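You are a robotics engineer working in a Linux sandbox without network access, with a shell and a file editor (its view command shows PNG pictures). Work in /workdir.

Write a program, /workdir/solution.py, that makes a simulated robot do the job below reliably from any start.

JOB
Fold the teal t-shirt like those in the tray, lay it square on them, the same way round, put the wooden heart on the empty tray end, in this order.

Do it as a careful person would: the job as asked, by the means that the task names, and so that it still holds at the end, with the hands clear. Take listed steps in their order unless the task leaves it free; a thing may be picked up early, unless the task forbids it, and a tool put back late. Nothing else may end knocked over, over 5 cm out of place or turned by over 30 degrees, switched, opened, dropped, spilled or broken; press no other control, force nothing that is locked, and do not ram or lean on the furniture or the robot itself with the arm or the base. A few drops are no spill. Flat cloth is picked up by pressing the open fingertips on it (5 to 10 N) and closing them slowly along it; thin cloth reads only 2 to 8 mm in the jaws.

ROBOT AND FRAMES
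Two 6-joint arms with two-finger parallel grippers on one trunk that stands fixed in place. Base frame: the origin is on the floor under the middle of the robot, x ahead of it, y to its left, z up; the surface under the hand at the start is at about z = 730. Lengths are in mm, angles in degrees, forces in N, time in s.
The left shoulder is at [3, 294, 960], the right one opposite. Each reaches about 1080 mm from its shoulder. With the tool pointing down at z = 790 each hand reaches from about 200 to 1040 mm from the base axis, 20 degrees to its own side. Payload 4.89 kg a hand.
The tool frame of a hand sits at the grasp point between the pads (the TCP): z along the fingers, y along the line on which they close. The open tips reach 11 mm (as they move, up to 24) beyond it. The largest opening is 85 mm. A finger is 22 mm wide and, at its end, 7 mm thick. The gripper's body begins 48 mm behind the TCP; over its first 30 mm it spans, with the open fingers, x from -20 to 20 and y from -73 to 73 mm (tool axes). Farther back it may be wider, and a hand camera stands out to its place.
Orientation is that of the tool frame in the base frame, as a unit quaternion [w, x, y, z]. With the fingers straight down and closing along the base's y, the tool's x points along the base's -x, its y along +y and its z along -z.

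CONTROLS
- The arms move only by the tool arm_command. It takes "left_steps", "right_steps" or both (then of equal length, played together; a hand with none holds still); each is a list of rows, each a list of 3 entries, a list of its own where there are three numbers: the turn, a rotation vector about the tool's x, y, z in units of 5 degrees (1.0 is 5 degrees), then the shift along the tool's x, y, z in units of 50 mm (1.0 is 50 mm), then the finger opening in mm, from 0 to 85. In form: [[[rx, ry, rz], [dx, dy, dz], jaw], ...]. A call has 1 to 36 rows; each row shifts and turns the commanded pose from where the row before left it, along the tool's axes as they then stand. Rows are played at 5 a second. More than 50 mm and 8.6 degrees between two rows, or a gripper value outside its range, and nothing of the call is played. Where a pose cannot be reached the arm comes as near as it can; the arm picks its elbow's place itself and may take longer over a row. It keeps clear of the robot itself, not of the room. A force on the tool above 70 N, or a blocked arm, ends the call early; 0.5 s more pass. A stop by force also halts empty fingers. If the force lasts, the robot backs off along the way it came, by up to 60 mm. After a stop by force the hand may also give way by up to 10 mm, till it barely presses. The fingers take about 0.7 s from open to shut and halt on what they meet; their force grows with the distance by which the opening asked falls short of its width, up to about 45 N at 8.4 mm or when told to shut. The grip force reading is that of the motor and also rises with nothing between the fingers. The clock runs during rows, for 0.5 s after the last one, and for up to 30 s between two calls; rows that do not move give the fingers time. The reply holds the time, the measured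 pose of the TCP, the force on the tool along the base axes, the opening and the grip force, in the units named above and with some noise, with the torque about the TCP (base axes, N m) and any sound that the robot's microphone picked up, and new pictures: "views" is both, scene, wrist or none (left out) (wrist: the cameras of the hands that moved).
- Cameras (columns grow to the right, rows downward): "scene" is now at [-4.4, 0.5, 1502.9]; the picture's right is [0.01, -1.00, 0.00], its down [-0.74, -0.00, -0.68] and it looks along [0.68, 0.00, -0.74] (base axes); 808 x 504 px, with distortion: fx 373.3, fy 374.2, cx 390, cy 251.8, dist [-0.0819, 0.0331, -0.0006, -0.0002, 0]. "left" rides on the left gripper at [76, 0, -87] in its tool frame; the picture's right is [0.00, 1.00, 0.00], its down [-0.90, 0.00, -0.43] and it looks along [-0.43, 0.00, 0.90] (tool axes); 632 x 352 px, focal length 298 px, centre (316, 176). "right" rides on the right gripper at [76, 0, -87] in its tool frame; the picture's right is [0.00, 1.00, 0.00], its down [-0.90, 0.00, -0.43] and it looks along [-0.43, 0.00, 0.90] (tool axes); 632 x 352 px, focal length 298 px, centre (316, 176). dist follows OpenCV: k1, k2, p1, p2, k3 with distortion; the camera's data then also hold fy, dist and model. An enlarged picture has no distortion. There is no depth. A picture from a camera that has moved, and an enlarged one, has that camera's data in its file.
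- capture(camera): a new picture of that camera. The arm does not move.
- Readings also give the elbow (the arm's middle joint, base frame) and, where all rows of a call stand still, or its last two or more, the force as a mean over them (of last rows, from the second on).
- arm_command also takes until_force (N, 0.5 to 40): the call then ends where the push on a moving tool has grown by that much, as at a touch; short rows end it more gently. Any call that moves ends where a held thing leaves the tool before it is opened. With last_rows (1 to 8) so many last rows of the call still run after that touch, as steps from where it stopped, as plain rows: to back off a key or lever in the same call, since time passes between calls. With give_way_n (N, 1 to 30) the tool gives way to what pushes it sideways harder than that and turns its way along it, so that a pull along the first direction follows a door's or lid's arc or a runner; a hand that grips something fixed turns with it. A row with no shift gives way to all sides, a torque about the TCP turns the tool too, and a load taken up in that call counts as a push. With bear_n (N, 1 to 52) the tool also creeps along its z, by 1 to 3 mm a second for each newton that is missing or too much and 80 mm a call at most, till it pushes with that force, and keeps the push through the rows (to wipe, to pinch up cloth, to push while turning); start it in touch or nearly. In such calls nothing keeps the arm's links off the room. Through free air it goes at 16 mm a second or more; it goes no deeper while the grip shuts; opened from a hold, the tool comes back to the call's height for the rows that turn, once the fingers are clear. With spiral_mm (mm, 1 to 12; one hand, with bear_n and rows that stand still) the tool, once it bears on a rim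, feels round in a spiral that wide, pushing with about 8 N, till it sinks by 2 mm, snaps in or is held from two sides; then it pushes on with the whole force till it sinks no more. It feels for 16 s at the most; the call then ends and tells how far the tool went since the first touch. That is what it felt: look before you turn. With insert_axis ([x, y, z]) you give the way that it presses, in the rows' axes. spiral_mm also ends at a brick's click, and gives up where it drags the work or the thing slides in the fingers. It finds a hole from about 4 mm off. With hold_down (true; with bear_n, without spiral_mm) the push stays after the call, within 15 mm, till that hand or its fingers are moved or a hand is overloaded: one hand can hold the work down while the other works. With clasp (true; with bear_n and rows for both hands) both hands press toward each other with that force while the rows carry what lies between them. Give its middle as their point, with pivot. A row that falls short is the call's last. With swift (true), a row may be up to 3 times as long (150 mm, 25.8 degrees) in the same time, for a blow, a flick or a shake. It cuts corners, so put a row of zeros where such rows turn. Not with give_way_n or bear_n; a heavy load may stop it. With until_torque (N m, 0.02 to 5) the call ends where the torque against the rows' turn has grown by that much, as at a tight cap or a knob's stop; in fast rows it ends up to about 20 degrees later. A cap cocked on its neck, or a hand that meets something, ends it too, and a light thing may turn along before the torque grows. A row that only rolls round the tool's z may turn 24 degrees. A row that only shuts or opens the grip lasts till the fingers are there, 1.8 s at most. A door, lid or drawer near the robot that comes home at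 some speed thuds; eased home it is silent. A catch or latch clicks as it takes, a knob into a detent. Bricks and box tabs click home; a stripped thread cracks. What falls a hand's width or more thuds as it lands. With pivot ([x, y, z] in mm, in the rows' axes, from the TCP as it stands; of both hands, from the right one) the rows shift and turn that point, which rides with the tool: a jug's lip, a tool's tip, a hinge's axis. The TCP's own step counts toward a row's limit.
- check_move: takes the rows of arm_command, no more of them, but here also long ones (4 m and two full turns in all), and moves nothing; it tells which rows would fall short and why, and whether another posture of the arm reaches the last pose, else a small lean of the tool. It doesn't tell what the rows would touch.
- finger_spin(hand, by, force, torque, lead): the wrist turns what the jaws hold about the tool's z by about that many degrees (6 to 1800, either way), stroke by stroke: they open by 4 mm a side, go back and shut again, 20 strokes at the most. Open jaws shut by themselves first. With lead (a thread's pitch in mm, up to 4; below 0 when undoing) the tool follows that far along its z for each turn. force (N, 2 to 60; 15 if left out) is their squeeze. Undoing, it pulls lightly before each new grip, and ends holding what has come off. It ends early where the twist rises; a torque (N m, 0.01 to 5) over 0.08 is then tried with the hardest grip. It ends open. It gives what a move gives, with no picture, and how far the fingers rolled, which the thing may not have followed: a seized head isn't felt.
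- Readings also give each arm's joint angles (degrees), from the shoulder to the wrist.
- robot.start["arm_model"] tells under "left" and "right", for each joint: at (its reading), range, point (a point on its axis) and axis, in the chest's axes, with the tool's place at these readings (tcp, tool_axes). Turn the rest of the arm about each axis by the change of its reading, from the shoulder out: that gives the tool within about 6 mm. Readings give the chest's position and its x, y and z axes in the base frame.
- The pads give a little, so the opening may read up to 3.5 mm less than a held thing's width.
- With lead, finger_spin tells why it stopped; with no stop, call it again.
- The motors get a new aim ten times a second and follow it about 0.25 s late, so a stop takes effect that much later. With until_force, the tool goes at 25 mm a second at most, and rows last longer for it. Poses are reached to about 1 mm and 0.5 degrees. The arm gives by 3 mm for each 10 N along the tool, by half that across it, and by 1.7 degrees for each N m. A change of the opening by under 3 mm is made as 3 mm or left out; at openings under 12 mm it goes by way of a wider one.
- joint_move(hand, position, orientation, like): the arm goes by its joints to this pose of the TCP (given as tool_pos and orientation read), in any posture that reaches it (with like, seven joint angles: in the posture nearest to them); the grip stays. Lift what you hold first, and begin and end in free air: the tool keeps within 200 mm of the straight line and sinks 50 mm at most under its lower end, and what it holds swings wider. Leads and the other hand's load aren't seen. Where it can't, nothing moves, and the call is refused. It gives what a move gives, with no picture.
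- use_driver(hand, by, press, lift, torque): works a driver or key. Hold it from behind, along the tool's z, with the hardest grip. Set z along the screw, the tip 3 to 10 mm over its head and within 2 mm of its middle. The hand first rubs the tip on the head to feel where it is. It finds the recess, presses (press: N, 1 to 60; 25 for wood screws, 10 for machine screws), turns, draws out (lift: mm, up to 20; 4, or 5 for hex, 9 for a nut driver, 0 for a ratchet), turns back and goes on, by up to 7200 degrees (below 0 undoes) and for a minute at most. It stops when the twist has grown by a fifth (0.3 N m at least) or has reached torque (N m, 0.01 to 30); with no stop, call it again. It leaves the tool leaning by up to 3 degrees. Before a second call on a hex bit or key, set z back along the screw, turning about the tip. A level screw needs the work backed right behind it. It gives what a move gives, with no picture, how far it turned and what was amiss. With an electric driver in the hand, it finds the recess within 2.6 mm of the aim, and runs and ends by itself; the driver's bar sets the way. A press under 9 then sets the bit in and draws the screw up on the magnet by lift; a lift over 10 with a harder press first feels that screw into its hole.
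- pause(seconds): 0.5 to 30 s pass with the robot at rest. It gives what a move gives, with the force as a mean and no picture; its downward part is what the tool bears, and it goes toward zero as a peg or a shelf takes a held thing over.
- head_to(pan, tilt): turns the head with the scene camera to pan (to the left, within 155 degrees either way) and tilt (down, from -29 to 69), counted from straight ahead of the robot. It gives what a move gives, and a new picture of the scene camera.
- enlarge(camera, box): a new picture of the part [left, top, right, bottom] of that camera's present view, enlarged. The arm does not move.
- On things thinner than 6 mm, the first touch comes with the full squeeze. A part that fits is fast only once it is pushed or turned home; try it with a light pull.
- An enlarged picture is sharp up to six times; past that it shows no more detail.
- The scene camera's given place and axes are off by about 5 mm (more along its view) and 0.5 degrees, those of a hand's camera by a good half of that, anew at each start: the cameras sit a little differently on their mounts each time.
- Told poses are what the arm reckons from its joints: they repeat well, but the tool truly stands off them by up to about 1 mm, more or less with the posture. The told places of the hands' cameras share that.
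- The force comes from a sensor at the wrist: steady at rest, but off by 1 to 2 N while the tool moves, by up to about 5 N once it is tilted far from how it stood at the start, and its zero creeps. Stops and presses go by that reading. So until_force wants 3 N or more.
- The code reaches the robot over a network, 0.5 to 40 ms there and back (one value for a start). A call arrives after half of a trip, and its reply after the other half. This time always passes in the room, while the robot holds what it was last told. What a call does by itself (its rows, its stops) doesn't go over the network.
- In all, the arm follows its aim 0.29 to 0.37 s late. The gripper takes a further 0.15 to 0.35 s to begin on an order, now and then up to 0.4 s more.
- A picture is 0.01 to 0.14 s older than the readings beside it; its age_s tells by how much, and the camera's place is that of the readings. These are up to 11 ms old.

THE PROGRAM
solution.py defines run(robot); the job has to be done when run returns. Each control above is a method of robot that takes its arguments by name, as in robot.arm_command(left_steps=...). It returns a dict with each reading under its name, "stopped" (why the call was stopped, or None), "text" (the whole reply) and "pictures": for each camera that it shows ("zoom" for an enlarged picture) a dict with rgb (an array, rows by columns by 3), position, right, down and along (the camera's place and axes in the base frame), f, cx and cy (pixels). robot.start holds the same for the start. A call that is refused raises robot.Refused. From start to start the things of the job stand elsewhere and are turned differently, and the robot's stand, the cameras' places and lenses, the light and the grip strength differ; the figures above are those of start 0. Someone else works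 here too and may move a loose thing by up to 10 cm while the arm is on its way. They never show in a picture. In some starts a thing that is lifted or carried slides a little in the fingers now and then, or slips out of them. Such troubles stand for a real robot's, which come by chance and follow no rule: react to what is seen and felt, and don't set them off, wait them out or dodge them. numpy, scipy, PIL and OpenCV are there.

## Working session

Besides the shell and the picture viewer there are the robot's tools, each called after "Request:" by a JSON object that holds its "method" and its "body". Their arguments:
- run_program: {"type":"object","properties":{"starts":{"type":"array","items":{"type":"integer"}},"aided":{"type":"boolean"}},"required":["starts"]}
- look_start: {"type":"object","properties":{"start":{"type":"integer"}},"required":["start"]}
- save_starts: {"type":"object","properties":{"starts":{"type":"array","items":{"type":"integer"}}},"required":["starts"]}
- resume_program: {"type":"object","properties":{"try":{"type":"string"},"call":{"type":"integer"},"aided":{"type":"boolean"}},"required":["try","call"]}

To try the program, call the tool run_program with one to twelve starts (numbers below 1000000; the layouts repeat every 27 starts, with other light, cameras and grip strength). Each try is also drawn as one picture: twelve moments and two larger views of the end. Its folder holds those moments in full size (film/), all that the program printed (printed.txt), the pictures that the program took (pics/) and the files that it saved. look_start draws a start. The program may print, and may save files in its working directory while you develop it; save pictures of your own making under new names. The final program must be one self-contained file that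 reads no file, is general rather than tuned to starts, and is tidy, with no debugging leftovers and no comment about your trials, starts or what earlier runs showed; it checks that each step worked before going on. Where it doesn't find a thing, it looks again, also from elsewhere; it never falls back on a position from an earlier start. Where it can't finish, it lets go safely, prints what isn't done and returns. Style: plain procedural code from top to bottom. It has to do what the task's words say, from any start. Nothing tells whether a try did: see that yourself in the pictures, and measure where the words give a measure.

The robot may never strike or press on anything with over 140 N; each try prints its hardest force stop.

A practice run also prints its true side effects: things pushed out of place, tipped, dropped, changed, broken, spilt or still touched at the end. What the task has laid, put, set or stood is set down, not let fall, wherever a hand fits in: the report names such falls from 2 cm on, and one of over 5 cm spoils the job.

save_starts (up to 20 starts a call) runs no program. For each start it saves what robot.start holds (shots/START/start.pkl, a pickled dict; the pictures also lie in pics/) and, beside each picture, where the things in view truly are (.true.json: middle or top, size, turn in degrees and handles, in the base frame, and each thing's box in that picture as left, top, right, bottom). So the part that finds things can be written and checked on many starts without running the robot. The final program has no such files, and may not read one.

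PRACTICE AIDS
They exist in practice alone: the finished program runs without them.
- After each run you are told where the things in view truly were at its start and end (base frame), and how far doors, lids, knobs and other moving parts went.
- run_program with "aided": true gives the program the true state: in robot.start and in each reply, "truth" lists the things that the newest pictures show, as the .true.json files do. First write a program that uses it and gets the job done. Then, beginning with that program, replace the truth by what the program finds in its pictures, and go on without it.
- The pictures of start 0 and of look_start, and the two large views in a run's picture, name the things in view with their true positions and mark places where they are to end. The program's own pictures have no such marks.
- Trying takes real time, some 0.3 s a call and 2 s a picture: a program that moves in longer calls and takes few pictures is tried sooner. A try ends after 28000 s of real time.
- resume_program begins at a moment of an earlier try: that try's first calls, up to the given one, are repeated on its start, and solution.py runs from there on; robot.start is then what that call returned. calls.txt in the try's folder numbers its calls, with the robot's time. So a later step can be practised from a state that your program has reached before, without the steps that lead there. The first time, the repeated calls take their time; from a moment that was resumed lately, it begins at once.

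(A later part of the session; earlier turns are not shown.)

```bash
cd /workdir; cat src/b_vision.py
```

```text
# ---------------------------------------------------------------- pictures

CELL = 2.0
MAP_CORNER = vec(1300, 1150)
MAP_SHAPE = (580, 950)
FREE_ROWS = 195
TRAY_SIZE = vec(380, 250)
RIM_HEIGHT = 16.0
PILE_HEIGHT = 44.0


def to_table(cells):
    return MAP_CORNER - CELL * np.asarray(cells, float)


def to_cells(xy):
    return (MAP_CORNER - np.asarray(xy)) / CELL


def points_of(mask):
    return to_table(np.argwhere(mask))


def project(picture, points):
    d = np.asarray(points, float) - picture["position"]
    depth = np.maximum(d @ picture["along"], 1e-3)
    x, y = d @ picture["right"] / depth, d @ picture["down"] / depth
    if picture.get("dist") is not None:
        k1, k2, p1, p2, k3 = picture["dist"]
        r2 = np.minimum(x * x + y * y, 4)
        gain = 1 + k1 * r2 + k2 * r2 ** 2 + k3 * r2 ** 3
        x, y = x * gain + 2 * p1 * x * y + p2 * (r2 + 2 * x * x), y * gain + p1 * (r2 + 2 * y * y) + 2 * p2 * x * y
    return np.stack([picture["f"] * x + picture["cx"], picture.get("fy", picture["f"]) * y + picture["cy"]], -1)


def from_above(picture, height, rows=None):
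    """A map of the plane at that height over the table: log colours, their two ratios, and what is in view."""
    xy = to_table(np.moveaxis(np.indices(MAP_SHAPE), 0, -1))
    pixels = project(picture, np.dstack([xy, np.full(MAP_SHAPE, TABLE + height)])).astype(np.float32)
    image = cv2.GaussianBlur(picture["rgb"][:rows].astype(np.float32), (0, 0), 0.8)
    seen = (pixels >= 0).all(2) & (pixels[..., 0] <= image.shape[1] - 1) & (pixels[..., 1] <= image.shape[0] - 1)
    logs = np.log(cv2.remap(image, pixels[..., 0], pixels[..., 1], cv2.INTER_LINEAR) * seen[..., None] + 4)
    return {"logs": logs, "green": logs[..., 1] - logs[..., 0], "blue": logs[..., 2] - logs[..., 1], "seen": seen}


def cleaned(mask, opening=3, closing=5):
    mask = cv2.morphologyEx(mask.astype(np.uint8), cv2.MORPH_OPEN, np.ones((opening, opening), np.uint8))
    return cv2.morphologyEx(mask, cv2.MORPH_CLOSE, np.ones((closing, closing), np.uint8)) > 0


def strongest(mask, weight, least_area):
    """The connected part of a mask with the largest sum of weights, or None."""
    count, labels, stats, _ = cv2.connectedComponentsWithStats(mask.astype(np.uint8))
    sums = np.bincount(labels.ravel(), np.maximum(weight, 0).ravel(), count)
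    sums[0] = 0
    sums[stats[:, cv2.CC_STAT_AREA] * CELL ** 2 < least_area] = 0
    return labels == sums.argmax() if sums.max() > 0 else None


def contour_of(mask):
    contours, _ = cv2.findContours(mask.astype(np.uint8), cv2.RETR_EXTERNAL, cv2.CHAIN_APPROX_NONE)
    return max(contours, key=len)


def filled(contour):
    return cv2.drawContours(np.zeros(MAP_SHAPE, np.uint8), [contour], -1, 1, cv2.FILLED) > 0


def depth_map(area):
    """How far each cell lies inside (+) or outside (-) an area."""
    inside, outside = (cv2.distanceTransform(m.astype(np.uint8), cv2.DIST_L2, 5) for m in (area, ~area))
    return (inside - outside) * CELL


def with_print(view, cloth):
    """A garment's whole area, and the white print on it."""
    palest = view["logs"].min(2)
    paler = palest - np.median(palest[cloth])
    hull = filled(cv2.convexHull(cv2.findNonZero(cloth.astype(np.uint8))))
    white = strongest(cleaned((paler > 0.33) & ~cloth & hull), paler, 150)
    white = np.zeros_like(cloth) if white is None else white
    return filled(contour_of(cleaned(cloth | white))), white


def teal_in(view):
    """The teal shirt's area and its print, or None."""
    green, blue = view["green"], view["blue"]
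    teal = cleaned((green > 0.1) & (blue < 0.6 * green + 0.03))
    cloth = strongest(teal, green - blue - 0.1, 1200)
    if cloth is None:
        return None
    beyond_print = strongest(teal & ~cloth & (depth_map(cloth) > -130), green - blue - 0.1, 600)
    return with_print(view, cloth if beyond_print is None else cloth | beyond_print)


def standing_out(score, seed):
    """The part round a seed whose score is nearer to the seed's than to that of its surroundings."""
    distance = -depth_map(seed)
    level = (np.median(score[seed]) + np.median(score[(distance > 25) & (distance < 70)])) / 2
    return strongest(cleaned((score > level) & (distance < 100)), seed, 0)


def purple_in(view):
    """The area of the pile's top shirt and its print, or None."""
    green, blue = view["green"], view["blue"]
    seed = strongest(cleaned((blue - green > 0.4) & (blue > 0.1)), blue - green - 0.4, 6000)
    return None if seed is None else with_print(view, standing_out(blue - green, seed))


def heart_in(view, room):
    """The wooden heart's area, or None."""
    green, blue = view["green"], view["blue"]
    seed = strongest(cleaned((green < -0.55) & (blue - green > 0.5) & room), blue - green - 0.5, 500)
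    return None if seed is None else standing_out(-green, seed)


def rectangle(mask, along):
    """The middle, long axis (nearest to `along`), length and width of the rectangle that fits an area best."""
    points = points_of(mask)
    best = None
    for angle in np.arange(-35, 35.1, 1.0):
        axis = heading(bearing(along) + angle)
        low, high = np.percentile(points @ np.stack([axis, across(axis)], 1), [3, 97], axis=0)
        size = (high - low) / 0.94
        if best is None or size.prod() < best[2] * best[3]:
            best = ((low + high) / 2 @ np.stack([axis, across(axis)]), axis, *size)
    return best


def sample(image, xy):
    cells = np.clip(to_cells(xy).round().astype(int), 0, np.array(MAP_SHAPE) - 1)
    return image[cells[..., 0], cells[..., 1]]


def first_step(strip):
    """The first row at which the brightness changes sharply all along a strip of the map."""
    steps = np.abs(np.nan_to_num(np.ma.median(strip[4:] - strip[:-4], axis=1).filled(0)))
    first = np.argmax(steps > 0.5 * steps.max())
    return first + steps[first:first + 5].argmax() + 2


def table_edges(view, shirt, pile):
    """The x of the table's near edge and the y of its right edge."""
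    bright = np.ma.array(view["logs"].mean(2), mask=~view["seen"])
    top, left = to_cells(vec(min(shirt[0], pile[0] - 240), pile[1] - 200)).astype(int)
    right = int(to_cells(shirt)[1])
    near = top + first_step(bright[top:, left:right])
    return to_table([near, right + first_step(bright[near - 260:near - 20, right:].T)])


def pile_in(view):
    """The pile's middle, the direction of its collar, its length and its width, or None."""
    found = purple_in(view)
    if found is None or found[1].sum() * CELL ** 2 < 3000:
        return None
    return rectangle(found[0], points_of(found[0]).mean(0) - points_of(found[1]).mean(0))


def tray_in(view, guess):
    """The middle and long axis of the tray's rim, looked for round a guess of them."""
    bright = view["logs"].mean(2).astype(np.float32)
    ridge = cv2.GaussianBlur(bright, (0, 0), 1.0) - cv2.GaussianBlur(bright, (0, 0), 2.5)
    ridge = np.clip(ridge, -0.06, 0.06) * cv2.erode(view["seen"].astype(np.uint8), np.ones((13, 13), np.uint8))
    corners = TRAY_SIZE / 2 * np.array([[1, 1], [-1, 1], [-1, -1], [1, -1], [1, 1]])
    rim = np.vstack([np.linspace(a, b, 50) for a, b in zip(corners, corners[1:])])
    places = guess[0] + np.moveaxis(np.mgrid[-30:31:2, -30:31:2], 0, -1).reshape(-1, 2)
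    best = None
    for angle in np.arange(-7, 7.1, 0.5):
        axis = heading(bearing(guess[1]) + angle)
        scores = sample(ridge, places[:, None] + rim @ np.stack([axis, across(axis)])).mean(1)
        if best is None or scores.max() > best[0]:
            best = scores.max(), places[scores.argmax()], axis
    return best[1:]


def tray_under(pile):
    """Roughly where the tray is, given the pile at one end of it."""
    return pile[0] - 0.1 * TRAY_SIZE[0] * pile[1], pile[1]


def offset_seen(picture, area, place, height):
    """How far the cloth round a place lies from where `area` has it, by a hand camera, and the share that differs."""
    view = from_above(picture, height, FREE_ROWS)
    found = teal_in(view)
    if found is None:
        return vec(0, 0), 1.0
    half, search = 32, 18
    r, c = np.clip(to_cells(place).round().astype(int), half + search, np.array(MAP_SHAPE) - half - search - 1)
    window = np.s_[r - half:r + half + 1, c - half:c + half + 1]
    seen = cv2.erode(view["seen"].astype(np.uint8), np.ones((5, 5), np.uint8))[window].astype(np.float32)
    wide = area[r - half - search:r + half + search + 1, c - half - search:c + half + search + 1].astype(np.float32)
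    cloth = found[0][window] * seen
    differs = (cv2.matchTemplate(wide, seen - 2 * cloth, cv2.TM_CCORR) + cloth.sum()) / max(seen.sum(), 1)
    shifts = CELL * (np.moveaxis(np.indices(differs.shape), 0, -1) - search)
    best = np.unravel_index((differs + 3e-5 * (shifts ** 2).sum(2)).argmin(), differs.shape)
    return shifts[best], differs[best]


# ---------------------------------------------------------------- the shirt's shape

# Half of the flat shirt's outline as (u, v): u across from its middle, v down from the collar's points.
HALF_OUTLINE = np.array([(0, 15), (28, 12), (50, 0), (66, 14), (100, 25), (140, 42), (185, 66), (247, 108),
                         (198, 184), (157, 180), (157, 437), (0, 437)], float)
SHIRT_LENGTH = 437.0
SHIRT_AREA = 145000.0
BITE = 28.0


def on_shirt(frame, uv):
    """The places on the table of pattern points, for a shirt whose frame is (origin, direction of the collar)."""
    origin, axis = frame
    return origin + np.asarray(uv, float) @ np.stack([across(axis), -axis])


def in_pattern(frame, xy):
    origin, axis = frame
    return (xy - origin) @ np.stack([across(axis), -axis], 1)


def outline_band(part):
    """Pattern points 10 mm inside and outside a part of the outline, and how deep in the cloth each should lie."""
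    points, depths = [], []
    for a, b in zip(HALF_OUTLINE, HALF_OUTLINE[1:]):
        line = np.linspace(a, b, int(np.linalg.norm(b - a) / (5 if b[1] < 20 else 10)) + 3)[1:-1]
        line = line[part(*line.T)]
        for depth, mirror in itertools.product((10, -10), (1, -1)):
            points += list((line + depth * across(unit(b - a))) * vec(mirror, 1))
            depths += [depth] * len(line)
    return np.array(points), np.array(depths)


def match(area, part, anchor):
    """The frame in which a part of the pattern's outline, with the point (0, anchor) on it, fits the area's best."""
    depth, (band, wanted) = depth_map(area), outline_band(part)
    band = band - vec(0, anchor)

    def best_of(places, angles):
        costs = np.array([np.minimum(np.abs(sample(depth, places[:, None] + on_shirt((0, heading(a)), band)) - wanted), 20)
                          .mean(1) for a in angles])
        turn, place = np.unravel_index(costs.argmin(), costs.shape)
        return places[place], angles[turn], costs.min()

    place, angle, _ = best_of(to_table(contour_of(area)[::3, 0, ::-1]), np.arange(0, 360, 4))
    nearby = np.moveaxis(np.mgrid[-10:11:2, -10:11:2], 0, -1).reshape(-1, 2)
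    place, angle, cost = best_of(place + nearby, angle + np.arange(-4, 4.1, 0.5))
    return (place + anchor * heading(angle), heading(angle)), cost


def covered(area, frame, us, vs):
    """The share of a patch of the pattern that lies on an area."""
    return sample(area, on_shirt(frame, list(itertools.product(np.linspace(*us, 12), np.linspace(*vs, 12))))).mean()
```

```bash
cd /workdir; sed -n 1,420p src/c_job.py
```

```text
# ---------------------------------------------------------------- looking round

def search(robot, finder, height, name):
    """What a finder sees in the head camera's picture, with that picture; the head turns until it is found."""
    pan, tilt = reading["head pan, tilt"]
    for turn, nod in ((0, 0), (0, -8), (25, 0), (-25, 0), (0, 10), (45, 0), (-45, 0)):
        if turn or nod:
            picture = note(robot.head_to(pan=pan + turn, tilt=min(tilt + nod, 68)))["pictures"]["scene"]
        else:
            picture = robot.capture(camera="scene")["pictures"]["scene"]
        found = finder(from_above(picture, height))
        if found is not None:
            return found, picture
    raise Trouble(f"the {name} is nowhere to be seen")


def see_shirt(robot, height):
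    """The teal shirt's area and print, from an enlarged picture of the head camera."""
    found, picture = search(robot, teal_in, height, "teal shirt")
    points = points_of(found[0])
    frame = [[x, y, TABLE + height] for x, y in itertools.product(*zip(points.min(0) - 50, points.max(0) + 50))]
    corners = project(picture, frame)
    box = np.clip([corners.min(0), corners.max(0)], 0, vec(*picture["rgb"].shape[1::-1]) - 1).astype(int).ravel()
    return teal_in(from_above(robot.enlarge(camera="scene", box=box.tolist())["pictures"]["zoom"], height)) or found


def on_table(margin):
    """The map's cells that lie on the table by that margin."""
    xy = to_table(np.moveaxis(np.indices(MAP_SHAPE), 0, -1))
    return (xy > vec(bench["near"], bench["right"]) + margin).all(2)


def off_tray(points, margin):
    return (np.abs(in_pattern(bench["tray"], points)) > TRAY_SIZE[::-1] / 2 + margin).any(1)


def see_heart(robot):
    return points_of(search(robot, lambda view: heart_in(view, on_table(0)), 12, "wooden heart")[0]).mean(0)


def tray_breadth(axis):
    """How far the tray reaches along y from its middle."""
    return (TRAY_SIZE / 2) @ np.abs(axis[::-1])


def survey(robot):
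    """Find the table's edges and the tray, and choose where the shirt is to lie for folding."""
    park(robot)
    note(robot.head_to(pan=reading["head pan, tilt"][0], tilt=52))
    shirt = points_of(search(robot, teal_in, 30, "teal shirt")[0][0]).mean(0)
    note(robot.head_to(pan=bearing(vec(650, shirt[1] + 350)), tilt=52))
    pile, picture = search(robot, pile_in, PILE_HEIGHT, "pile of shirts")
    bench["near"], bench["right"] = table_edges(from_above(picture, 0), shirt, pile[0])
    middle, axis = bench["tray"] = tray_in(from_above(picture, RIM_HEIGHT), tray_under(pile))
    bench["left"] = middle[1] - tray_breadth(axis)
    y = max(min(-40, bench["left"] - 290), bench["right"] + 275)
    bench["middle"] = vec(max(bench["near"] + 35, 355) + SHIRT_LENGTH / 2, y)
    bench["collar"] = heading(189 if y > 40 else 174)
    note(robot.head_to(pan=bearing(vec(800, y + 60)), tilt=50))


# ---------------------------------------------------------------- handling cloth

def pinch(robot, paths, area, out=(0, 0), opening=40, thickness=4):
    """Pinch cloth at the paths' first poses, corrected by the hand cameras, and return the corrections.

    At an edge that faces along `out`, the inner finger stays put and the outer one sweeps the edge up to it.
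    With a thickness of None, the hands feel for the cloth.
    """
    sweep = np.asarray(out) * (opening / 2 - 2)
    starts = {hand: raised(shifted(path[0], sweep), 0.2 * np.linalg.norm(path[0][4:])) for hand, path in paths.items()}
    jaws.update({hand: opening for hand in paths})
    travel(robot, {hand: raised(p, 130) for hand, p in starts.items()})
    offsets = {}
    for hand, p in starts.items():
        offsets[hand], differs = offset_seen(robot.capture(camera=hand)["pictures"][hand], area, p[:2], thickness or 10)
        if differs > 0.2:
            raise Trouble("the shirt is no longer where it was seen")
        starts[hand] = shifted(p, offsets[hand])
    if thickness is None:
        go(robot, {hand: [raised(p, 75)] for hand, p in starts.items()})
        go(robot, {hand: [raised(p, 5)] for hand, p in starts.items()}, step=6, until_force=6)
    else:
        go(robot, {hand: [raised(p, thickness + 30), raised(p, thickness + 2)] for hand, p in starts.items()})
    steps = {}
    for hand, p in starts.items():
        follow = tool_axes(p).T @ vec(*-sweep, 0) / 4 / 50
        steps[hand + "_steps"] = [[[0, 0, 0], (follow * (k > 1)).tolist(), opening * share]
                                  for k, share in enumerate((1, 0.75, 0.5, 0.25, 0, 0))]
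        jaws[hand] = 0
    note(robot.arm_command(**steps, bear_n=8, views="none"))
    check_hold(paths)
    return offsets


def check_hold(hands):
    for hand in hands:
        if not holds(hand):
            raise Trouble(f"the {hand} hand has no hold of the shirt")


def carry(robot, paths, part, step=45):
    """Take held cloth along a part of the paths, and check that it is still held."""
    go(robot, {hand: path[part] for hand, path in paths.items()}, step=step)
    check_hold(paths)


def let_go(robot):
    """Lower whatever cloth is held onto the free part of the table, open the jaws and park."""
    holding = {hand: pose_of(hand) for hand in SIDE if jaws[hand] == 0 and holds(hand)}
    if holding and max(p[2] for p in holding.values()) > TABLE + 45:
        idle = [hand for hand in SIDE if hand not in holding]
        if idle:
            release(robot, idle)
        by = bench["middle"] - np.mean([p[:2] for p in holding.values()], 0)
        go(robot, {hand: [pose(p[:2] + by, height, p[3], p[4:] * share) for height, share in
                          ((max(p[2] - TABLE, 200), 1), (40, 0.5))] for hand, p in holding.items()})
    release(robot, list(SIDE), 40)


LIFTED = 6
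LAST_TRY = 2400.0


def lay_tracks(grips, out, ends, way, hang, lead, floor=0):
    """Tracks of two grips on an edge that faces along `out`: peel the cloth up, then lay it out along `way`.

    The cloth hangs down by `hang`, and its free end touches down `lead` before the grips' `ends`.
    """
    line, final = grips[0] - grips[1], ends[0] - ends[1]
    yaw, turn, top = bearing(out) - 90, wrap(bearing(final) - bearing(line)), floor + hang + 45
    halfway = (np.mean(grips, 0) - 0.55 * hang * out + np.mean(ends, 0) - lead * way) / 2
    tracks = []
    for grip, end, side in zip(grips, ends, (0.5, -0.5)):
        track = [pose(grip - back * hang * out, up, yaw) for back, up in ((0, 0), (0.1, 0.4 * hang), (0.4, 0.85 * hang), (0.55, top))]
        track.append(pose(halfway + side * np.linalg.norm(line) * heading(bearing(line) + turn / 2), top, yaw + turn / 2))
        track.append(pose(end - lead * way, top, yaw + turn, 5 * way))
        track += [pose(end - back * lead * way, floor + 18 + up * (hang - 18), yaw + turn, tilt * way) for back, up, tilt in
                  ((1, 1, 10), (0.72, 0.8, 18), (0.35, 0.48, 28), (0.1, 0.2, 36), (0, 0, 38))]
        tracks.append(track)
    return tracks


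def stretch_and_lay(robot, paths, most):
    """Lift the held edge, pull it taut between the hands and lay the shirt out behind it."""
    carry(robot, paths, np.s_[1:LIFTED])
    poses = {hand: pose_of(hand) for hand in SIDE}
    line = unit((poses["left"] - poses["right"])[:2])
    go(robot, {hand: [shifted(p, SIDE[hand] * line * most / 2)] for hand, p in poses.items()}, step=5, until_force=3.5)
    wider = (pose_of("left") - pose_of("right") - paths["left"][LIFTED - 1] + paths["right"][LIFTED - 1])[:2] @ line - 8
    carry(robot, {hand: [shifted(p, SIDE[hand] * line * wider / 2) for p in path] for hand, path in paths.items()}, np.s_[LIFTED:])
    release(robot, list(SIDE), inward=20)


# ---------------------------------------------------------------- spreading the shirt out

def tip_of(area, way):
    """The pose for pinching the tip of the cloth that lies farthest along `way`, or its middle if it is on the tray."""
    points = points_of(area & on_table(15))
    if not len(points):
        raise Trouble("the shirt is off the table")
    free = points[off_tray(points, 65)]
    if len(free) < 200:
        return pose(points.mean(0), PILE_HEIGHT, 0)
    tip = free[(free @ way).argmax()]
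    tip = free[(free @ way > tip @ way - 3) & (np.linalg.norm(free - tip, axis=1) < 30)].mean(0)
    out = unit(tip - points[np.linalg.norm(points - tip, axis=1) < 45].mean(0))
    return pose(tip - 20 * out, 0, bearing(out))


def unravel(robot, area, way, keeper):
    """Let the shirt hang from one tip after another, until two far corners are in the hands, and lay it out.

    The first tip is the one farthest along `way`; it is the corner that the hand `keeper` holds in the end.
    """
    x, y = max(bench["near"] + 170, 480), np.clip(0, bench["right"] + 340, bench["left"] - 340)
    grip = tip_of(area, way)
    hands = [keeper if SIDE[keeper] * grip[1] > -160 else OTHER[keeper], OTHER[keeper], keeper]
    for hand, following, hang in zip(hands, hands[1:], (420, 520)):
        places = ((-190, hang + 15), (hang - 270, 40), (hang - 210, 20))
        track = [grip, raised(grip, 150)] + [pose((x, y + SIDE[hand] * aside), up, grip[3]) for aside, up in places]
        paths = {hand: plan_for_one(hand, track)}
        pinch(robot, paths, area, thickness=None)
        if jaws[OTHER[hand]] == 0:
            release(robot, [OTHER[hand]], 40)
        carry(robot, paths, np.s_[1:])
        if following == hand:
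            release(robot, [hand], 40)
        area, _ = see_shirt(robot, 8)
        grip = tip_of(area, vec(0, -SIDE[hand]))
    pinch(robot, {keeper: plan_for_one(keeper, [grip, pose((x, y + SIDE[keeper] * 260), 200, grip[3])])}, area, thickness=None)
    poses = [pose_of(hand) for hand in SIDE]
    half = np.linalg.norm((poses[0] - poses[1])[:2]) / 2 - 5
    ends = [vec(max(bench["near"] + 70, 420), y + side * half) for side in (1, -1)]
    tracks = lay_tracks([p[:2] for p in poses], vec(-1, 0), ends, vec(-1, 0), 330, 320)
    paths = {hand: [within_reach(hand, vec(*q[:3], p[3], *q[4:])) for q in track] for hand, p, track in zip(SIDE, poses, tracks)}
    stretch_and_lay(robot, paths, 220)


def edge_near(area, place, out):
    """The point of the area's outline on the line through `place` along `out`, if there is one close by."""
    line = place + np.arange(-45, 46, 1.0)[:, None] * out
    inside = sample(area, line)
    return line[np.flatnonzero(inside)[-1]] if inside.any() and not inside[-1] else None


SHOULDER_GRIP = 115.0


def shoulder_grips(area, frame):
    edges = [edge_near(area, on_shirt(frame, (side * SHOULDER_GRIP, 31)), frame[1]) for side in (1, -1)]
    return None if any(edge is None for edge in edges) else [edge - BITE * frame[1] for edge in edges]


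def hem_grips(area, frame):
    grips = []
    for side in (1, -1):
        seam = edge_near(area, on_shirt(frame, (side * 157, SHIRT_LENGTH - 30)), side * across(frame[1]))
        hem = None if seam is None else edge_near(area, seam - side * 20 * across(frame[1]) - 30 * frame[1], -frame[1])
        if hem is None:
            return None
        grips.append(hem + BITE * frame[1])
    return grips


def edges_to_hold(area, last):
    """The shirt's recognisable edges, the most promising first, as (name, grips, out, length below the grips)."""
    if area.sum() * CELL ** 2 < 0.5 * SHIRT_AREA:
        return []
    edges = []
    frame, misfit = match(area, lambda u, v: v < 100, 15)
    if misfit < 5.2 and covered(area, frame, (-100, 100), (40, 220)) > 0.8:
        edges.append((misfit - 2.5, "shoulders", shoulder_grips(area, frame), frame[1], 380))
    frame, misfit = match(area, lambda u, v: v > 300, SHIRT_LENGTH)
    if misfit < 4.5 and covered(area, frame, (-130, 130), (200, 420)) > 0.85:
        edges.append((misfit, "hem", hem_grips(area, frame), -frame[1], 410))
    return [edge[1:] for edge in sorted(edges, key=lambda edge: edge[0] + 2 * (edge[1] == last)) if edge[2] is not None]


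def plan_final_lay(edge, face_up):
    """Paths that lay the shirt face down at the place for folding, if the hands need not cross for it."""
    name, grips, out, hang = edge
    way = bench["collar"] * (1 if name == "shoulders" else -1)
    middle = bench["middle"] + way * (hang - SHIRT_LENGTH / 2)
    left = across(way) * np.sign(across(way)[1])
    grips = sorted(grips, key=lambda grip: -(grip @ across(out)) * (left @ across(way)) * (-1 if face_up else 1))
    if abs(wrap(bearing(grips[0] - grips[1]) - 90)) > 115:
        return -np.inf, None
    half = np.linalg.norm(grips[0] - grips[1]) / 2
    return plan_for_two(*lay_tracks(grips, out, [middle + left * half, middle - left * half], way, hang, hang + 45))


def lies_ready(area):
    """The shirt's frame if its body lies flat at the place for folding, else None."""
    frame, misfit = match(area, lambda u, v: (u < 140) | (v > 230), 15)
    patches = [((side * 130, side * 160), (80, 160)) for side in (1, -1)] + [((-45, 45), (25, 50))]
    patches += [((side * 90, side * 138), (380, 418)) for side in (1, -1)]
    flat = misfit < 4.8 and min(covered(area, frame, *patch) for patch in patches) > 0.85
    in_place = frame[1] @ bench["collar"] > 0.95 and np.linalg.norm(on_shirt(frame, (0, SHIRT_LENGTH / 2)) - bench["middle"]) < 70
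    return frame if flat and in_place else None


def spread_out(robot):
    """Lay the shirt out again and again until it lies flat and face down; return its frame."""
    lays, last = 0, None
    while reading["time"] < LAST_TRY:
        area, white = see_shirt(robot, 5)
        share = area.sum() * CELL ** 2 / SHIRT_AREA
        faces_up = [True] if white.sum() * CELL ** 2 > 900 else [False] if share > 0.72 else [True, False]
        frame = lies_ready(area) if faces_up == [False] else None
        if frame is not None:
            return frame
        edges = edges_to_hold(area, last) if lays < 5 else []
        plans = ((edge, *plan_final_lay(edge, face_up)) for edge in edges for face_up in faces_up)
        edge, _, paths = next((plan for plan in plans if plan[1] > 20), (None, None, None))
        try:
            if edge is not None:
                lays, last = lays + 1, edge[0]
                pinch(robot, paths, area, edge[2])
                stretch_and_lay(robot, paths, 90)
                continue
            lays, last = 0, None
            if edges:
                unravel(robot, area, vec(0, -1), "left")
            elif share < 0.28:
                unravel(robot, area, vec(-1, 0), "left")
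            else:
                unravel(robot, area, vec(1, 0), "right")
        except Trouble as trouble:
            print("Spreading out again:", trouble)
            let_go(robot)
    raise Trouble("the shirt would not lie flat")


# ---------------------------------------------------------------- folding

def fold_track(grip, out, radius, tilt, end_height):
    """The track of a grip on an edge that faces along `out`, over a fold line that is `radius` further in."""
    return [pose(grip - out * radius * (1 - np.cos(np.pi * k)), 0.85 * radius * np.sin(np.pi * k) + end_height * k,
                 bearing(out) - 90, -out * tilt * min(1, 1.3 * k)) for k in np.linspace(0, 1, 7)]


def plan_edge_pinch(tracks, out, thickness):
    """Both hands' paths along two tracks; at a thick edge the outer fingers dip, to get under all its layers."""
    for dip in (7, 0) if thickness > 6 else (0,):
        dipped = [[leaned(track[0], dip * out)] + track[1:] for track in tracks]
        score, paths = max((plan_for_two(*order) for order in (dipped, dipped[::-1])), key=lambda plan: plan[0])
        if score > -10:
            return paths
    raise Trouble("the shirt lies where the hands cannot both take it")


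def fold_over(robot, layout, thickness):
    """Fold an edge over with both hands, along the tracks that `layout` draws on the shirt as it is seen."""
    for attempt in range(3):
        area, _ = see_shirt(robot, thickness)
        tracks, out = layout(area)
        paths = plan_edge_pinch(tracks, out, thickness)
        try:
            offsets = pinch(robot, paths, area, out, thickness=thickness)
            break
        except Trouble as trouble:
            if attempt == 2:
                raise
            print("Pinching again:", trouble)
            release(robot, list(SIDE), 40)
    carry(robot, {hand: [shifted(p, offsets[hand]) for p in path] for hand, path in paths.items()}, np.s_[1:], step=30)
    release(robot, list(SIDE))


def side_fold(area, frame, side):
    """The tracks that fold a side in by its sleeve and its hem, the hem a little further."""
    out = side * across(frame[1])
    uv = in_pattern(frame, points_of(area)) * vec(side, 1)
    sleeve = np.clip(uv[(uv[:, 0] > uv[uv[:, 1] < 220, 0].max() - 35) & (uv[:, 1] < 220), 1].mean(), 100, 140)
    hem = uv[(uv[:, 0] > 100) & (uv[:, 0] < 135), 1].max(initial=0) - 22
    tracks = []
    for v, line, end_height in ((sleeve, 90, 22), (hem, 85, 18)):
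        u = uv[np.abs(uv[:, 1] - v) < 5, 0].max(initial=0) - BITE
        if u < line + 15 or hem < 380:
            raise Trouble("a side of the shirt is out of shape")
        tracks.append(fold_track(on_shirt(frame, (side * u, v)), out, u - line, 40, end_height))
    return tracks, out


def neat_rectangle(area, along, lengths, name):
    """The rectangle of a folded shirt, after checking its size and that nothing sticks out."""
    middle, axis, length, width = rectangle(area, along)
    beyond = (np.abs(in_pattern((middle, axis), points_of(area))) - vec(width, length) / 2).max()
    if not (lengths[0] < length < lengths[1] and 160 < width < 208 and beyond < 22):
        raise Trouble(f"the {name} is not neat")
    return middle, axis, length, width


def half_fold(area, collar):
    """The tracks that bring the hem up to just below the collar."""
    frame = neat_rectangle(area, collar, (395, 460), "shirt with its sides folded in")[:2]
    uv = in_pattern(frame, points_of(area))
    top, bottom = np.percentile(uv[:, 1], [0.3, 99])
    chest, hem = (np.percentile(uv[np.abs(uv[:, 1] - v) < 20, 0], [1, 99]) for v in (top + 70, bottom - 30))
    tracks = []
    for u in hem + vec(24, -24):
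        v = uv[np.abs(uv[:, 0] - u) < 10, 1].max() - BITE
        track = fold_track(on_shirt(frame, (u, v)), -frame[1], (v - top - 24) / 2, 35, 28)
        drift = (chest - hem).mean() * across(frame[1])
        tracks.append([shifted(p, share * drift) for p, share in zip(track, np.linspace(0, 1, len(track)))])
    return tracks, -frame[1]


def fold(robot):
    """Spread the shirt out and fold it; return the direction of its collar."""
    frame = spread_out(robot)
    fold_over(robot, lambda area: side_fold(area, frame, 1), 4)
    fold_over(robot, lambda area: side_fold(area, frame, -1), 4)
    fold_over(robot, lambda area: half_fold(area, frame[1]), 9)
    return frame[1]


# ---------------------------------------------------------------- the tray and the pile

def view_from_left_hand(robot, place, height):
    """A map of the surroundings of a place, from the left hand's camera high above it."""
    jaws["left"] = 85
    travel(robot, {"left": pose(place - vec(60, 0), 420, 0)})
    picture = robot.capture(camera="left")["pictures"]["left"]
    return [from_above(picture, level) for level in height]


def slide_tray(robot, tray, goal):
    """Slide the tray by its rim from where it stands to the goal, both as (middle, long axis)."""
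    start, end = (pose(middle - 95 * axis - TRAY_SIZE[1] / 2 * across(axis), 7, bearing(axis)) for middle, axis in (tray, goal))
    jaws["left"] = 40
    travel(robot, {"left": raised(start, 120)})
    go(robot, {"left": [raised(start, 22)]})
    try:
        if go(robot, {"left": [start]}, step=6, until_force=6)["stopped"]:
            raise Trouble("a finger came down on the tray's rim")
        set_jaws(robot, ["left"], 0)
        if not holds("left"):
            raise Trouble("the tray's rim is not in the jaws")
        if go(robot, {"left": [start + (end - start) * min(1, 15 / np.linalg.norm((end - start)[:2]))]}, step=5, until_force=15)["stopped"]:
            raise Trouble("the tray does not slide")
        go(robot, {"left": [end]}, step=16)
    finally:
        set_jaws(robot, ["left"], 30)
        go(robot, {"left": [raised(pose_of("left"), 110)]})


def move_tray(robot, guess, goal):
    """Slide the tray until it is seen at the goal; return where it stands."""
    for _ in range(4):
        tray = tray_in(view_from_left_hand(robot, guess[0], [RIM_HEIGHT])[0], guess)
        bench.setdefault("tray home", tray)
        bench["tray"] = tray
        aim = goal(tray)
        if np.linalg.norm(tray[0] - aim[0]) < 12 and tray[1] @ aim[1] > 0.997:
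            return tray
        try:
            slide_tray(robot, tray, aim)
```

```bash
cd /workdir; sed -n '421,$p' src/c_job.py; cat devsol.py; cat devextra.py; cat solution.py
```

```text
            guess = bench["tray"] = aim
        except Trouble as trouble:
            print("Taking the tray again:", trouble)
    raise Trouble("the tray could not be slid")


def fetch_tray(robot, area):
    """Slide the tray up to the folded shirt, where both hands reach over the pile."""
    def beside_shirt(tray):
        y = points_of(area)[:, 1].max() + 50 + tray_breadth(bench["tray home"][1])
        return vec(max(bench["near"] + 195, 540), y), bench["tray home"][1]

    pile, picture = search(robot, pile_in, PILE_HEIGHT, "pile of shirts")
    return move_tray(robot, tray_in(from_above(picture, RIM_HEIGHT), tray_under(pile)), beside_shirt)


def return_tray(robot):
    if "tray home" in bench:
        move_tray(robot, bench["tray"], lambda tray: bench["tray home"])
        del bench["tray home"]
        park(robot, ["left"])


def stack(robot, collar):
    """Take the folded shirt by its fold with both hands, turn it face up and lay it on the pile."""
    area, _ = see_shirt(robot, 15)
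    neat_rectangle(area, collar, (195, 250), "folded shirt")
    tray = fetch_tray(robot, area)
    pile = pile_in(view_from_left_hand(robot, tray[0], [PILE_HEIGHT])[0])
    if pile is None:
        raise Trouble("the pile is not seen on the tray")
    park(robot, ["left"])
    area, _ = see_shirt(robot, 15)
    middle, axis, length, width = neat_rectangle(area, collar, (195, 250), "folded shirt")
    bite, half = 34, width / 2 - 27
    grips = [middle - axis * (length / 2 - bite) - side * half * across(axis) for side in (1, -1)]
    ends = [pile[0] - pile[1] * (length / 2 - 22) + side * half * across(pile[1]) for side in (1, -1)]
    tracks = lay_tracks(grips, -axis, ends, -pile[1], length - bite + 10, length - bite, PILE_HEIGHT)
    paths = plan_edge_pinch(tracks, -axis, 14)
    offset = np.mean(list(pinch(robot, paths, area, -axis, opening=50, thickness=14).values()), 0)
    carry(robot, {hand: [shifted(p, offset) for p in path] for hand, path in paths.items()}, np.s_[1:4], step=30)
    carry(robot, paths, np.s_[4:LIFTED], step=30)
    carry(robot, paths, np.s_[LIFTED:], step=20)
    release(robot, list(SIDE), 30)
    check_stack(robot, tray, pile)


def check_stack(robot, tray, pile):
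    found = teal_in(view_from_left_hand(robot, tray[0], [PILE_HEIGHT + 12])[0])
    park(robot, ["left"])
    if found is None:
        raise Trouble("the shirt is not on the pile")
    middle, axis, length, width = neat_rectangle(found[0], pile[1], (190, 250), "shirt on the pile")
    return middle, axis, length, width


# ---------------------------------------------------------------- the wooden heart

def move_heart(robot, goal, floor, via=(), axis=None):
    """Pick the heart up with the right hand, carry it low and set it down at the goal."""
    place = see_heart(robot)
    jaws["right"] = 72
    for _ in range(5):
        azimuth = bearing(place - SHOULDER["right"][:2])
        travel(robot, {"right": pose(place, 170, azimuth)})
        heart = heart_in(from_above(robot.capture(camera="right")["pictures"]["right"], 14), on_table(-20))
        if heart is None:
            park(robot, ["right"])
            place = see_heart(robot)
        elif np.linalg.norm(points_of(heart).mean(0) - place) > 40:
            place = points_of(heart).mean(0)
        else:
            break
    else:
        raise Trouble("the heart is not where it was seen")
    points = points_of(heart)
    yaw = min(azimuth + np.arange(-45, 46, 3), key=lambda yaw: np.ptp(points @ heading(yaw + 90)))
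    place, spread = points.mean(0), (points - points.mean(0)) @ heading(yaw + 90)
    place = place + heading(yaw + 90) * (spread.max() + spread.min()) / 2
    final = bearing(goal - SHOULDER["right"][:2])
    if axis is not None:
        final = bearing(axis) + np.clip(final - bearing(axis), -30, 30)
    for lean in range(0, 31, 3):
        path = [pose(xy, up + 0.2 * lean, angle, -lean * heading(angle)) for xy, up, angle in
                [(place, 1, yaw), (place, 28, yaw), *[(xy, 28, final) for xy in via], (goal, 28, final), (goal, floor - 6, final)]]
        if max(arm_shape("right", p)[0] for p in path) < LONGEST_REACH - 5:
            break
    go(robot, {"right": [raised(path[0], 50), raised(path[0], 22)]})
    try:
        if go(robot, {"right": path[:1]}, step=6, until_force=6)["stopped"]:
            raise Trouble("a finger came down on the heart")
        width = set_jaws(robot, ["right"], 0)["right_gripper_width"]
        if not 25 < width < 55:
            raise Trouble("the heart is not in the jaws")
        go(robot, {"right": path[1:-1]}, step=25)
        if abs(reading["right_gripper_width"] - width) > 12:
            raise Trouble("the heart has slipped out")
        go(robot, {"right": path[-1:]}, step=4, until_force=4)
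    finally:
        set_jaws(robot, ["right"], min(85, max(58, reading["right_gripper_width"])))
        go(robot, {"right": [raised(pose_of("right"), 110)]})
        park(robot, ["right"])


def repeat(robot, step, times):
    """Do a step until it works."""
    for attempt in range(times):
        try:
            return step(robot)
        except Trouble as trouble:
            if attempt == times - 1:
                raise
            print("Trying again:", trouble)
            let_go(robot)


def clear_heart_away(robot):
    """Set the heart aside if it lies where the shirt is to be spread."""
    place = see_heart(robot)
    aside = vec(max(bench["middle"][0] + 290, 900), bench["right"] + 60)
    if place[0] < aside[0] + 60 and place[1] > bench["middle"][1] - 330 and np.linalg.norm(place - aside) > 50:
        move_heart(robot, aside, 0)


def place_heart(robot):
    middle, axis = bench["tray"]
    goal = middle - axis * (TRAY_SIZE[0] / 2 - 65)
    move_heart(robot, goal, 4, [goal - 230 * across(axis)], axis)
    if np.linalg.norm(see_heart(robot) - goal) > 45:
        raise Trouble("the heart is not on the tray's end")


def fold_and_stack(robot):
    return_tray(robot)
    stack(robot, fold(robot))


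def run(robot):
    bench.clear()
    note(robot.start)
    jaws.update(left=85, right=85)
    to_do = ["fold the shirt and lay it on the pile", "put the heart on the tray", "slide the tray back"]
    try:
        survey(robot)
        repeat(robot, clear_heart_away, 3)
        repeat(robot, fold_and_stack, 3)
        to_do.pop(0)
        repeat(robot, place_heart, 4)
        to_do.pop(0)
        repeat(robot, return_tray, 2)
        print("Done.")
    except (Trouble, robot.Refused) as trouble:
        print(f"Stopped: {trouble}. Not done: {'; '.join(to_do)}.")
        let_go(robot)
import sys,glob; sys.path.insert(0,'/workdir')
from dev import *
for _f in sorted(glob.glob('/workdir/src/*.py')): exec(compile(open(_f).read(),_f,'exec'))
_R={}
def _wrap(name):
    def deco(g):
        f=globals()[name]; globals()[name]=lambda *a,**k: g(f,*a,**k)
    return deco
@_wrap('from_above')
def _(f,*a,**k):
    v=f(*a,**k); _R['view']=v; return v
def _save(name,masks=(),marks=(),box=None):
    cv2.imwrite(f"v{_R['r'].n:03d}_{name}.jpg",show(_R['view'],masks,marks,box))
@_wrap('see_shirt')
def _(f,robot,h):
    r=f(robot,h); c=points_of(r[0]); m=(c.min(0)+c.max(0))/2
    who=(['exp']+[fr.name for fr in traceback.extract_stack() if 'src' in fr.filename])[-1]
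    print('  SEE',who,'area %.2f'%(r[0].sum()*4/SHIRT_AREA),'white',r[1].sum()*4,m); _save(who,r,(),(*m,max(200,np.ptp(c,axis=0).max()/2+50))); return r
@_wrap('match')
def _(f,area,part,anchor):
    r=f(area,part,anchor); print('  MATCH',anchor,'hem' if anchor>100 else 'whole' if part(np.array([0.]),np.array([300.]))[0] else 'sh','%.1f'%r[1],r[0][0],'%.0f'%bearing(r[0][1])); return r
@_wrap('covered')
def _(f,*a):
    r=f(*a); print('   cov',a[2:],'%.2f'%r); return r
@_wrap('offset_seen')
def _(f,pic,area,place,h):
    r=f(pic,area,place,h); print('  OFFSET',place,r[0],'%.3f'%r[1]); _save('off',[area],[place,place+r[0]],(*place,130)); return r
for _n in('plan_final_lay',):
    @_wrap(_n)
    def _(f,edge,*a):
        r=f(edge,*a); print('  PLAN',f.__name__,edge[0],np.array(edge[1]).ravel(),a,'%.0f'%r[0]); return r
@_wrap('rectangle')
def _(f,m,al):
    r=f(m,al); b=(np.abs(in_pattern(r[:2],points_of(m)))-vec(r[3],r[2])/2).max(0)
    print('  RECT',r[0],'%.1f %.0f x %.0f'%(bearing(r[1]),r[2],r[3]),'beyond',b); return r
@_wrap('tray_in')
def _(f,v,g):
    r=f(v,g); print('  TRAY',r[0],'%.1f'%bearing(r[1]),'guess',g[0],'%.1f'%bearing(g[1]))
    _save('tray',(),on_shirt(r,[(125,190),(-125,190),(125,-190),(-125,-190)]),(*r[0],260)); return r
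@_wrap('view_from_left_hand')
def _(f,robot,place,h):
    r=f(robot,place,h); _save('lefthand',(),(),(*place,240)); return r
@_wrap('survey')
def _(f,robot):
    f(robot); print('  BENCH',bench)
@_wrap('see_heart')
def _(f,robot):
    r=f(robot); print('  HEART',r); return r
_run=run
exec(open('/workdir/devextra.py').read())
@logged
def run(robot):
    _R['r']=robot; _run(robot)
V=[dict(bite=28,op=40,n=8,rows=4,stay=1,dip=0),
   dict(bite=42,op=56,n=8,rows=8,stay=1,dip=0),
   dict(bite=42,op=56,n=12,rows=8,stay=1,dip=7),
   dict(bite=28,op=46,n=8,rows=8,stay=0,dip=0),
   dict(bite=22,op=56,n=10,rows=8,stay=0,dip=0),
   dict(bite=28,op=40,n=14,rows=8,stay=1,dip=0)]
def _run(robot):
    global BITE
    k=variant(); v=V[k%len(V)]; print('VARIANT',k,v); BITE=v['bite']
    note(robot.start); jaws.update(left=26,right=26)
    bench.update(near=196,right=-484,tray=(vec(661,402),heading(-13)),left=237,middle=vec(574,-52),collar=heading(174))
    area,_=see_shirt(robot,9); tracks,out=half_fold(area,heading(174))
    tracks.sort(key=lambda t:-t[0][1]); paths={}
    for h,t in zip(SIDE,tracks):
        away=across(out)*SIDE[h]
        paths[h]=plan_for_one(h,[leaned(p,away*(13 if i==0 else 18)+out*v['dip']*(i==0)) for i,p in enumerate(t)])
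    op=v['op']; sweep=out*(op/2-2)*v['stay']
    starts={h:raised(shifted(p[0],sweep),0.2*np.linalg.norm(p[0][4:])) for h,p in paths.items()}
    jaws.update(left=op,right=op); travel(robot,{h:raised(p,130) for h,p in starts.items()}); O={}
    for h,p in starts.items():
        O[h],_=offset_seen(robot.capture(camera=h)['pictures'][h],area,p[:2],9); starts[h]=shifted(p,O[h])
    go(robot,{h:[raised(p,39),raised(p,11)] for h,p in starts.items()})
    note(robot.arm_command(**{h+'_steps':[[[0,0,0],[0,0,0],op]]*2 for h in SIDE},bear_n=v['n'],views='none'))
    n=v['rows']; steps={}
    for h,p in starts.items():
        follow=tool_axes(p).T@vec(*-sweep,0)/n/50
        steps[h+'_steps']=[[[0,0,0],(follow*(i>1)).tolist(),op*max(0,1-i/n)] for i in range(n+2)]; jaws[h]=0
    note(robot.arm_command(**steps,bear_n=v['n'],views='none'))
    P={h:[shifted(p,O[h]) for p in path] for h,path in paths.items()}
    go(robot,{h:p[1:3] for h,p in P.items()},step=30)
    snap(robot,'up',vec(700,-70),170,800)
    go(robot,{h:p[3:] for h,p in P.items()},step=30)
    release(robot,list(SIDE)); area,_=see_shirt(robot,15); rectangle(area,heading(174))
exec(open('/workdir/devsol.py').read())
```

```bash
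cd /workdir; cat dev.py; cat rows.py; ls runs | grep 015; python3 rows.py 015 10 190 0 1 2 3 4 5
```

```text
"""dev helpers: logging proxy, variants, pictures"""
import sys,os,re,time,traceback,numpy as np,cv2,json,fcntl
sys.path.insert(0,'/workdir')
import lib
np.set_printoptions(suppress=True,precision=0,linewidth=200)
class Proxy:
    def __init__(s,robot):
        s._r=robot; s.start=robot.start; s.Refused=robot.Refused; s.n=0; s.cap=1e9; s.t0=time.time(); s.truth=robot.start.get('truth'); s.q=dict(robot.start)
    def __getattr__(s,name):
        def f(**kw):
            
            if s.q['time']>s.cap: raise KeyError('time cap')
            r=getattr(s._r,name)(**kw); s.n+=1; s.q.update(r); q=s.q
            if r.get('truth'): s.truth=r['truth']
            who='<'.join(fr.name for fr in traceback.extract_stack()[-2:-5:-1])
            print(f"#{s.n} {who} t={q['time']:.0f}", *[f"|{h[0]} {np.array(q[h+'_tool_pos'])} F{np.array(q[h+'_force'])} w{q[h+'_gripper_width']}" for h in('left','right') if name=='arm_command' and h+'_steps' in kw], name if name!='arm_command' else '', (r['stopped'] or '')[:60] ,flush=True)
            ex=[l[:220] for l in r['text'].split('\n') if not re.match(r'((left|right)(_| joints allow)|stops so far|chest|head|time|taken|stopped in row \d+ \(\w+ hand\): the force on the tool changed)',l) and 'it has an f' not in l]
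            if ex: print('    ',ex)
            return r
        return f
    def thing(s,n):
        for t in s.truth or []:
            if n in t['name']: return t
def variant():
    with open('/workdir/tmp/counter','a+') as f:
        fcntl.flock(f,fcntl.LOCK_EX); f.seek(0); n=len(f.read()); f.write('x')
    return n
def start_no():
    m=re.search(r'start(\d+)',os.getcwd()); return int(m.group(1)) if m else -1
def logged(f):
    def g(robot):
        o=sys.stdout; sys.stdout=open('log.txt','w',buffering=1); t0=time.time()
        try: f(Proxy(robot))
        except Exception as e:
            traceback.print_exc(file=sys.stdout); print('EXC',repr(e)[:200],file=o)
        print('real',time.time()-t0); sys.stdout=o
    return g
def snap(robot,name,centre,half=230,z=737):
    cam=robot.capture(camera='scene')['pictures']['scene']
    u=lib.project(cam,[[centre[0]+a,centre[1]+b,z] for a in(-half,half) for b in(-half,half)])
    H,W=cam['rgb'].shape[:2]
    c=robot.enlarge(camera='scene',box=[int(v) for v in (*np.maximum(u.min(0),0),*np.minimum(u.max(0),[W-1,H-1]))])['pictures']['zoom']
    r,k=np.mgrid[:2*half,:2*half]
    uv=lib.project(c,np.stack([centre[0]+half-r,centre[1]+half-k,np.full(r.shape,z)],-1)).astype(np.float32)
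    cv2.imwrite(f'v{robot.n:03d}_{name}.png',cv2.remap(c['rgb'],uv[...,0],uv[...,1],cv2.INTER_LINEAR)[...,::-1])
    print('truth',robot.thing('teal'))
    return cam
def show(view,masks=(),marks=(),box=None):
    im=np.ascontiguousarray(np.clip(np.exp(view['logs'])-4,0,255).astype(np.uint8)[...,::-1])
    for m,c in zip(masks,[(255,255,255),(0,0,255),(0,255,0),(255,0,255)]):
        if m is not None: cv2.drawContours(im,cv2.findContours(m.astype(np.uint8),cv2.RETR_LIST,cv2.CHAIN_APPROX_NONE)[0],-1,c,1)
    for q in marks: cv2.circle(im,(int(round((1150-q[1])/2)),int(round((1300-q[0])/2))),2,(0,255,255),-1)
    if box is not None:
        r,c,h=int((1300-box[0])/2),int((1150-box[1])/2),int(box[2]/2); im=cv2.copyMakeBorder(im,h,h,h,h,0)[r:r+2*h,c:c+2*h]
    return im
#!/usr/bin/env python3
"""rows.py batch n width starts... : one row of states per run"""
import sys,subprocess,cv2,numpy as np,glob
b,n,w=sys.argv[1],int(sys.argv[2]),int(sys.argv[3]); rows=[]
for s in sys.argv[4:] or sorted(int(d.split('start')[1]) for d in glob.glob(f'runs/{b}_*')):
    subprocess.run(f'W={w} python3 seq.py {b}_start{s} 1 {n} {n}',shell=True,capture_output=True); im=cv2.imread('tmp/seq.png'); cv2.putText(im,str(s),(w-60,w-30),0,.7,(0,0,255),2); rows.append(im)
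cv2.imwrite('tmp/m.png',np.vstack(rows))
015_start0
015_start1
015_start10
015_start12
015_start13
015_start2
015_start20
015_start21
015_start4
015_start5
015_start7
015_start9
```

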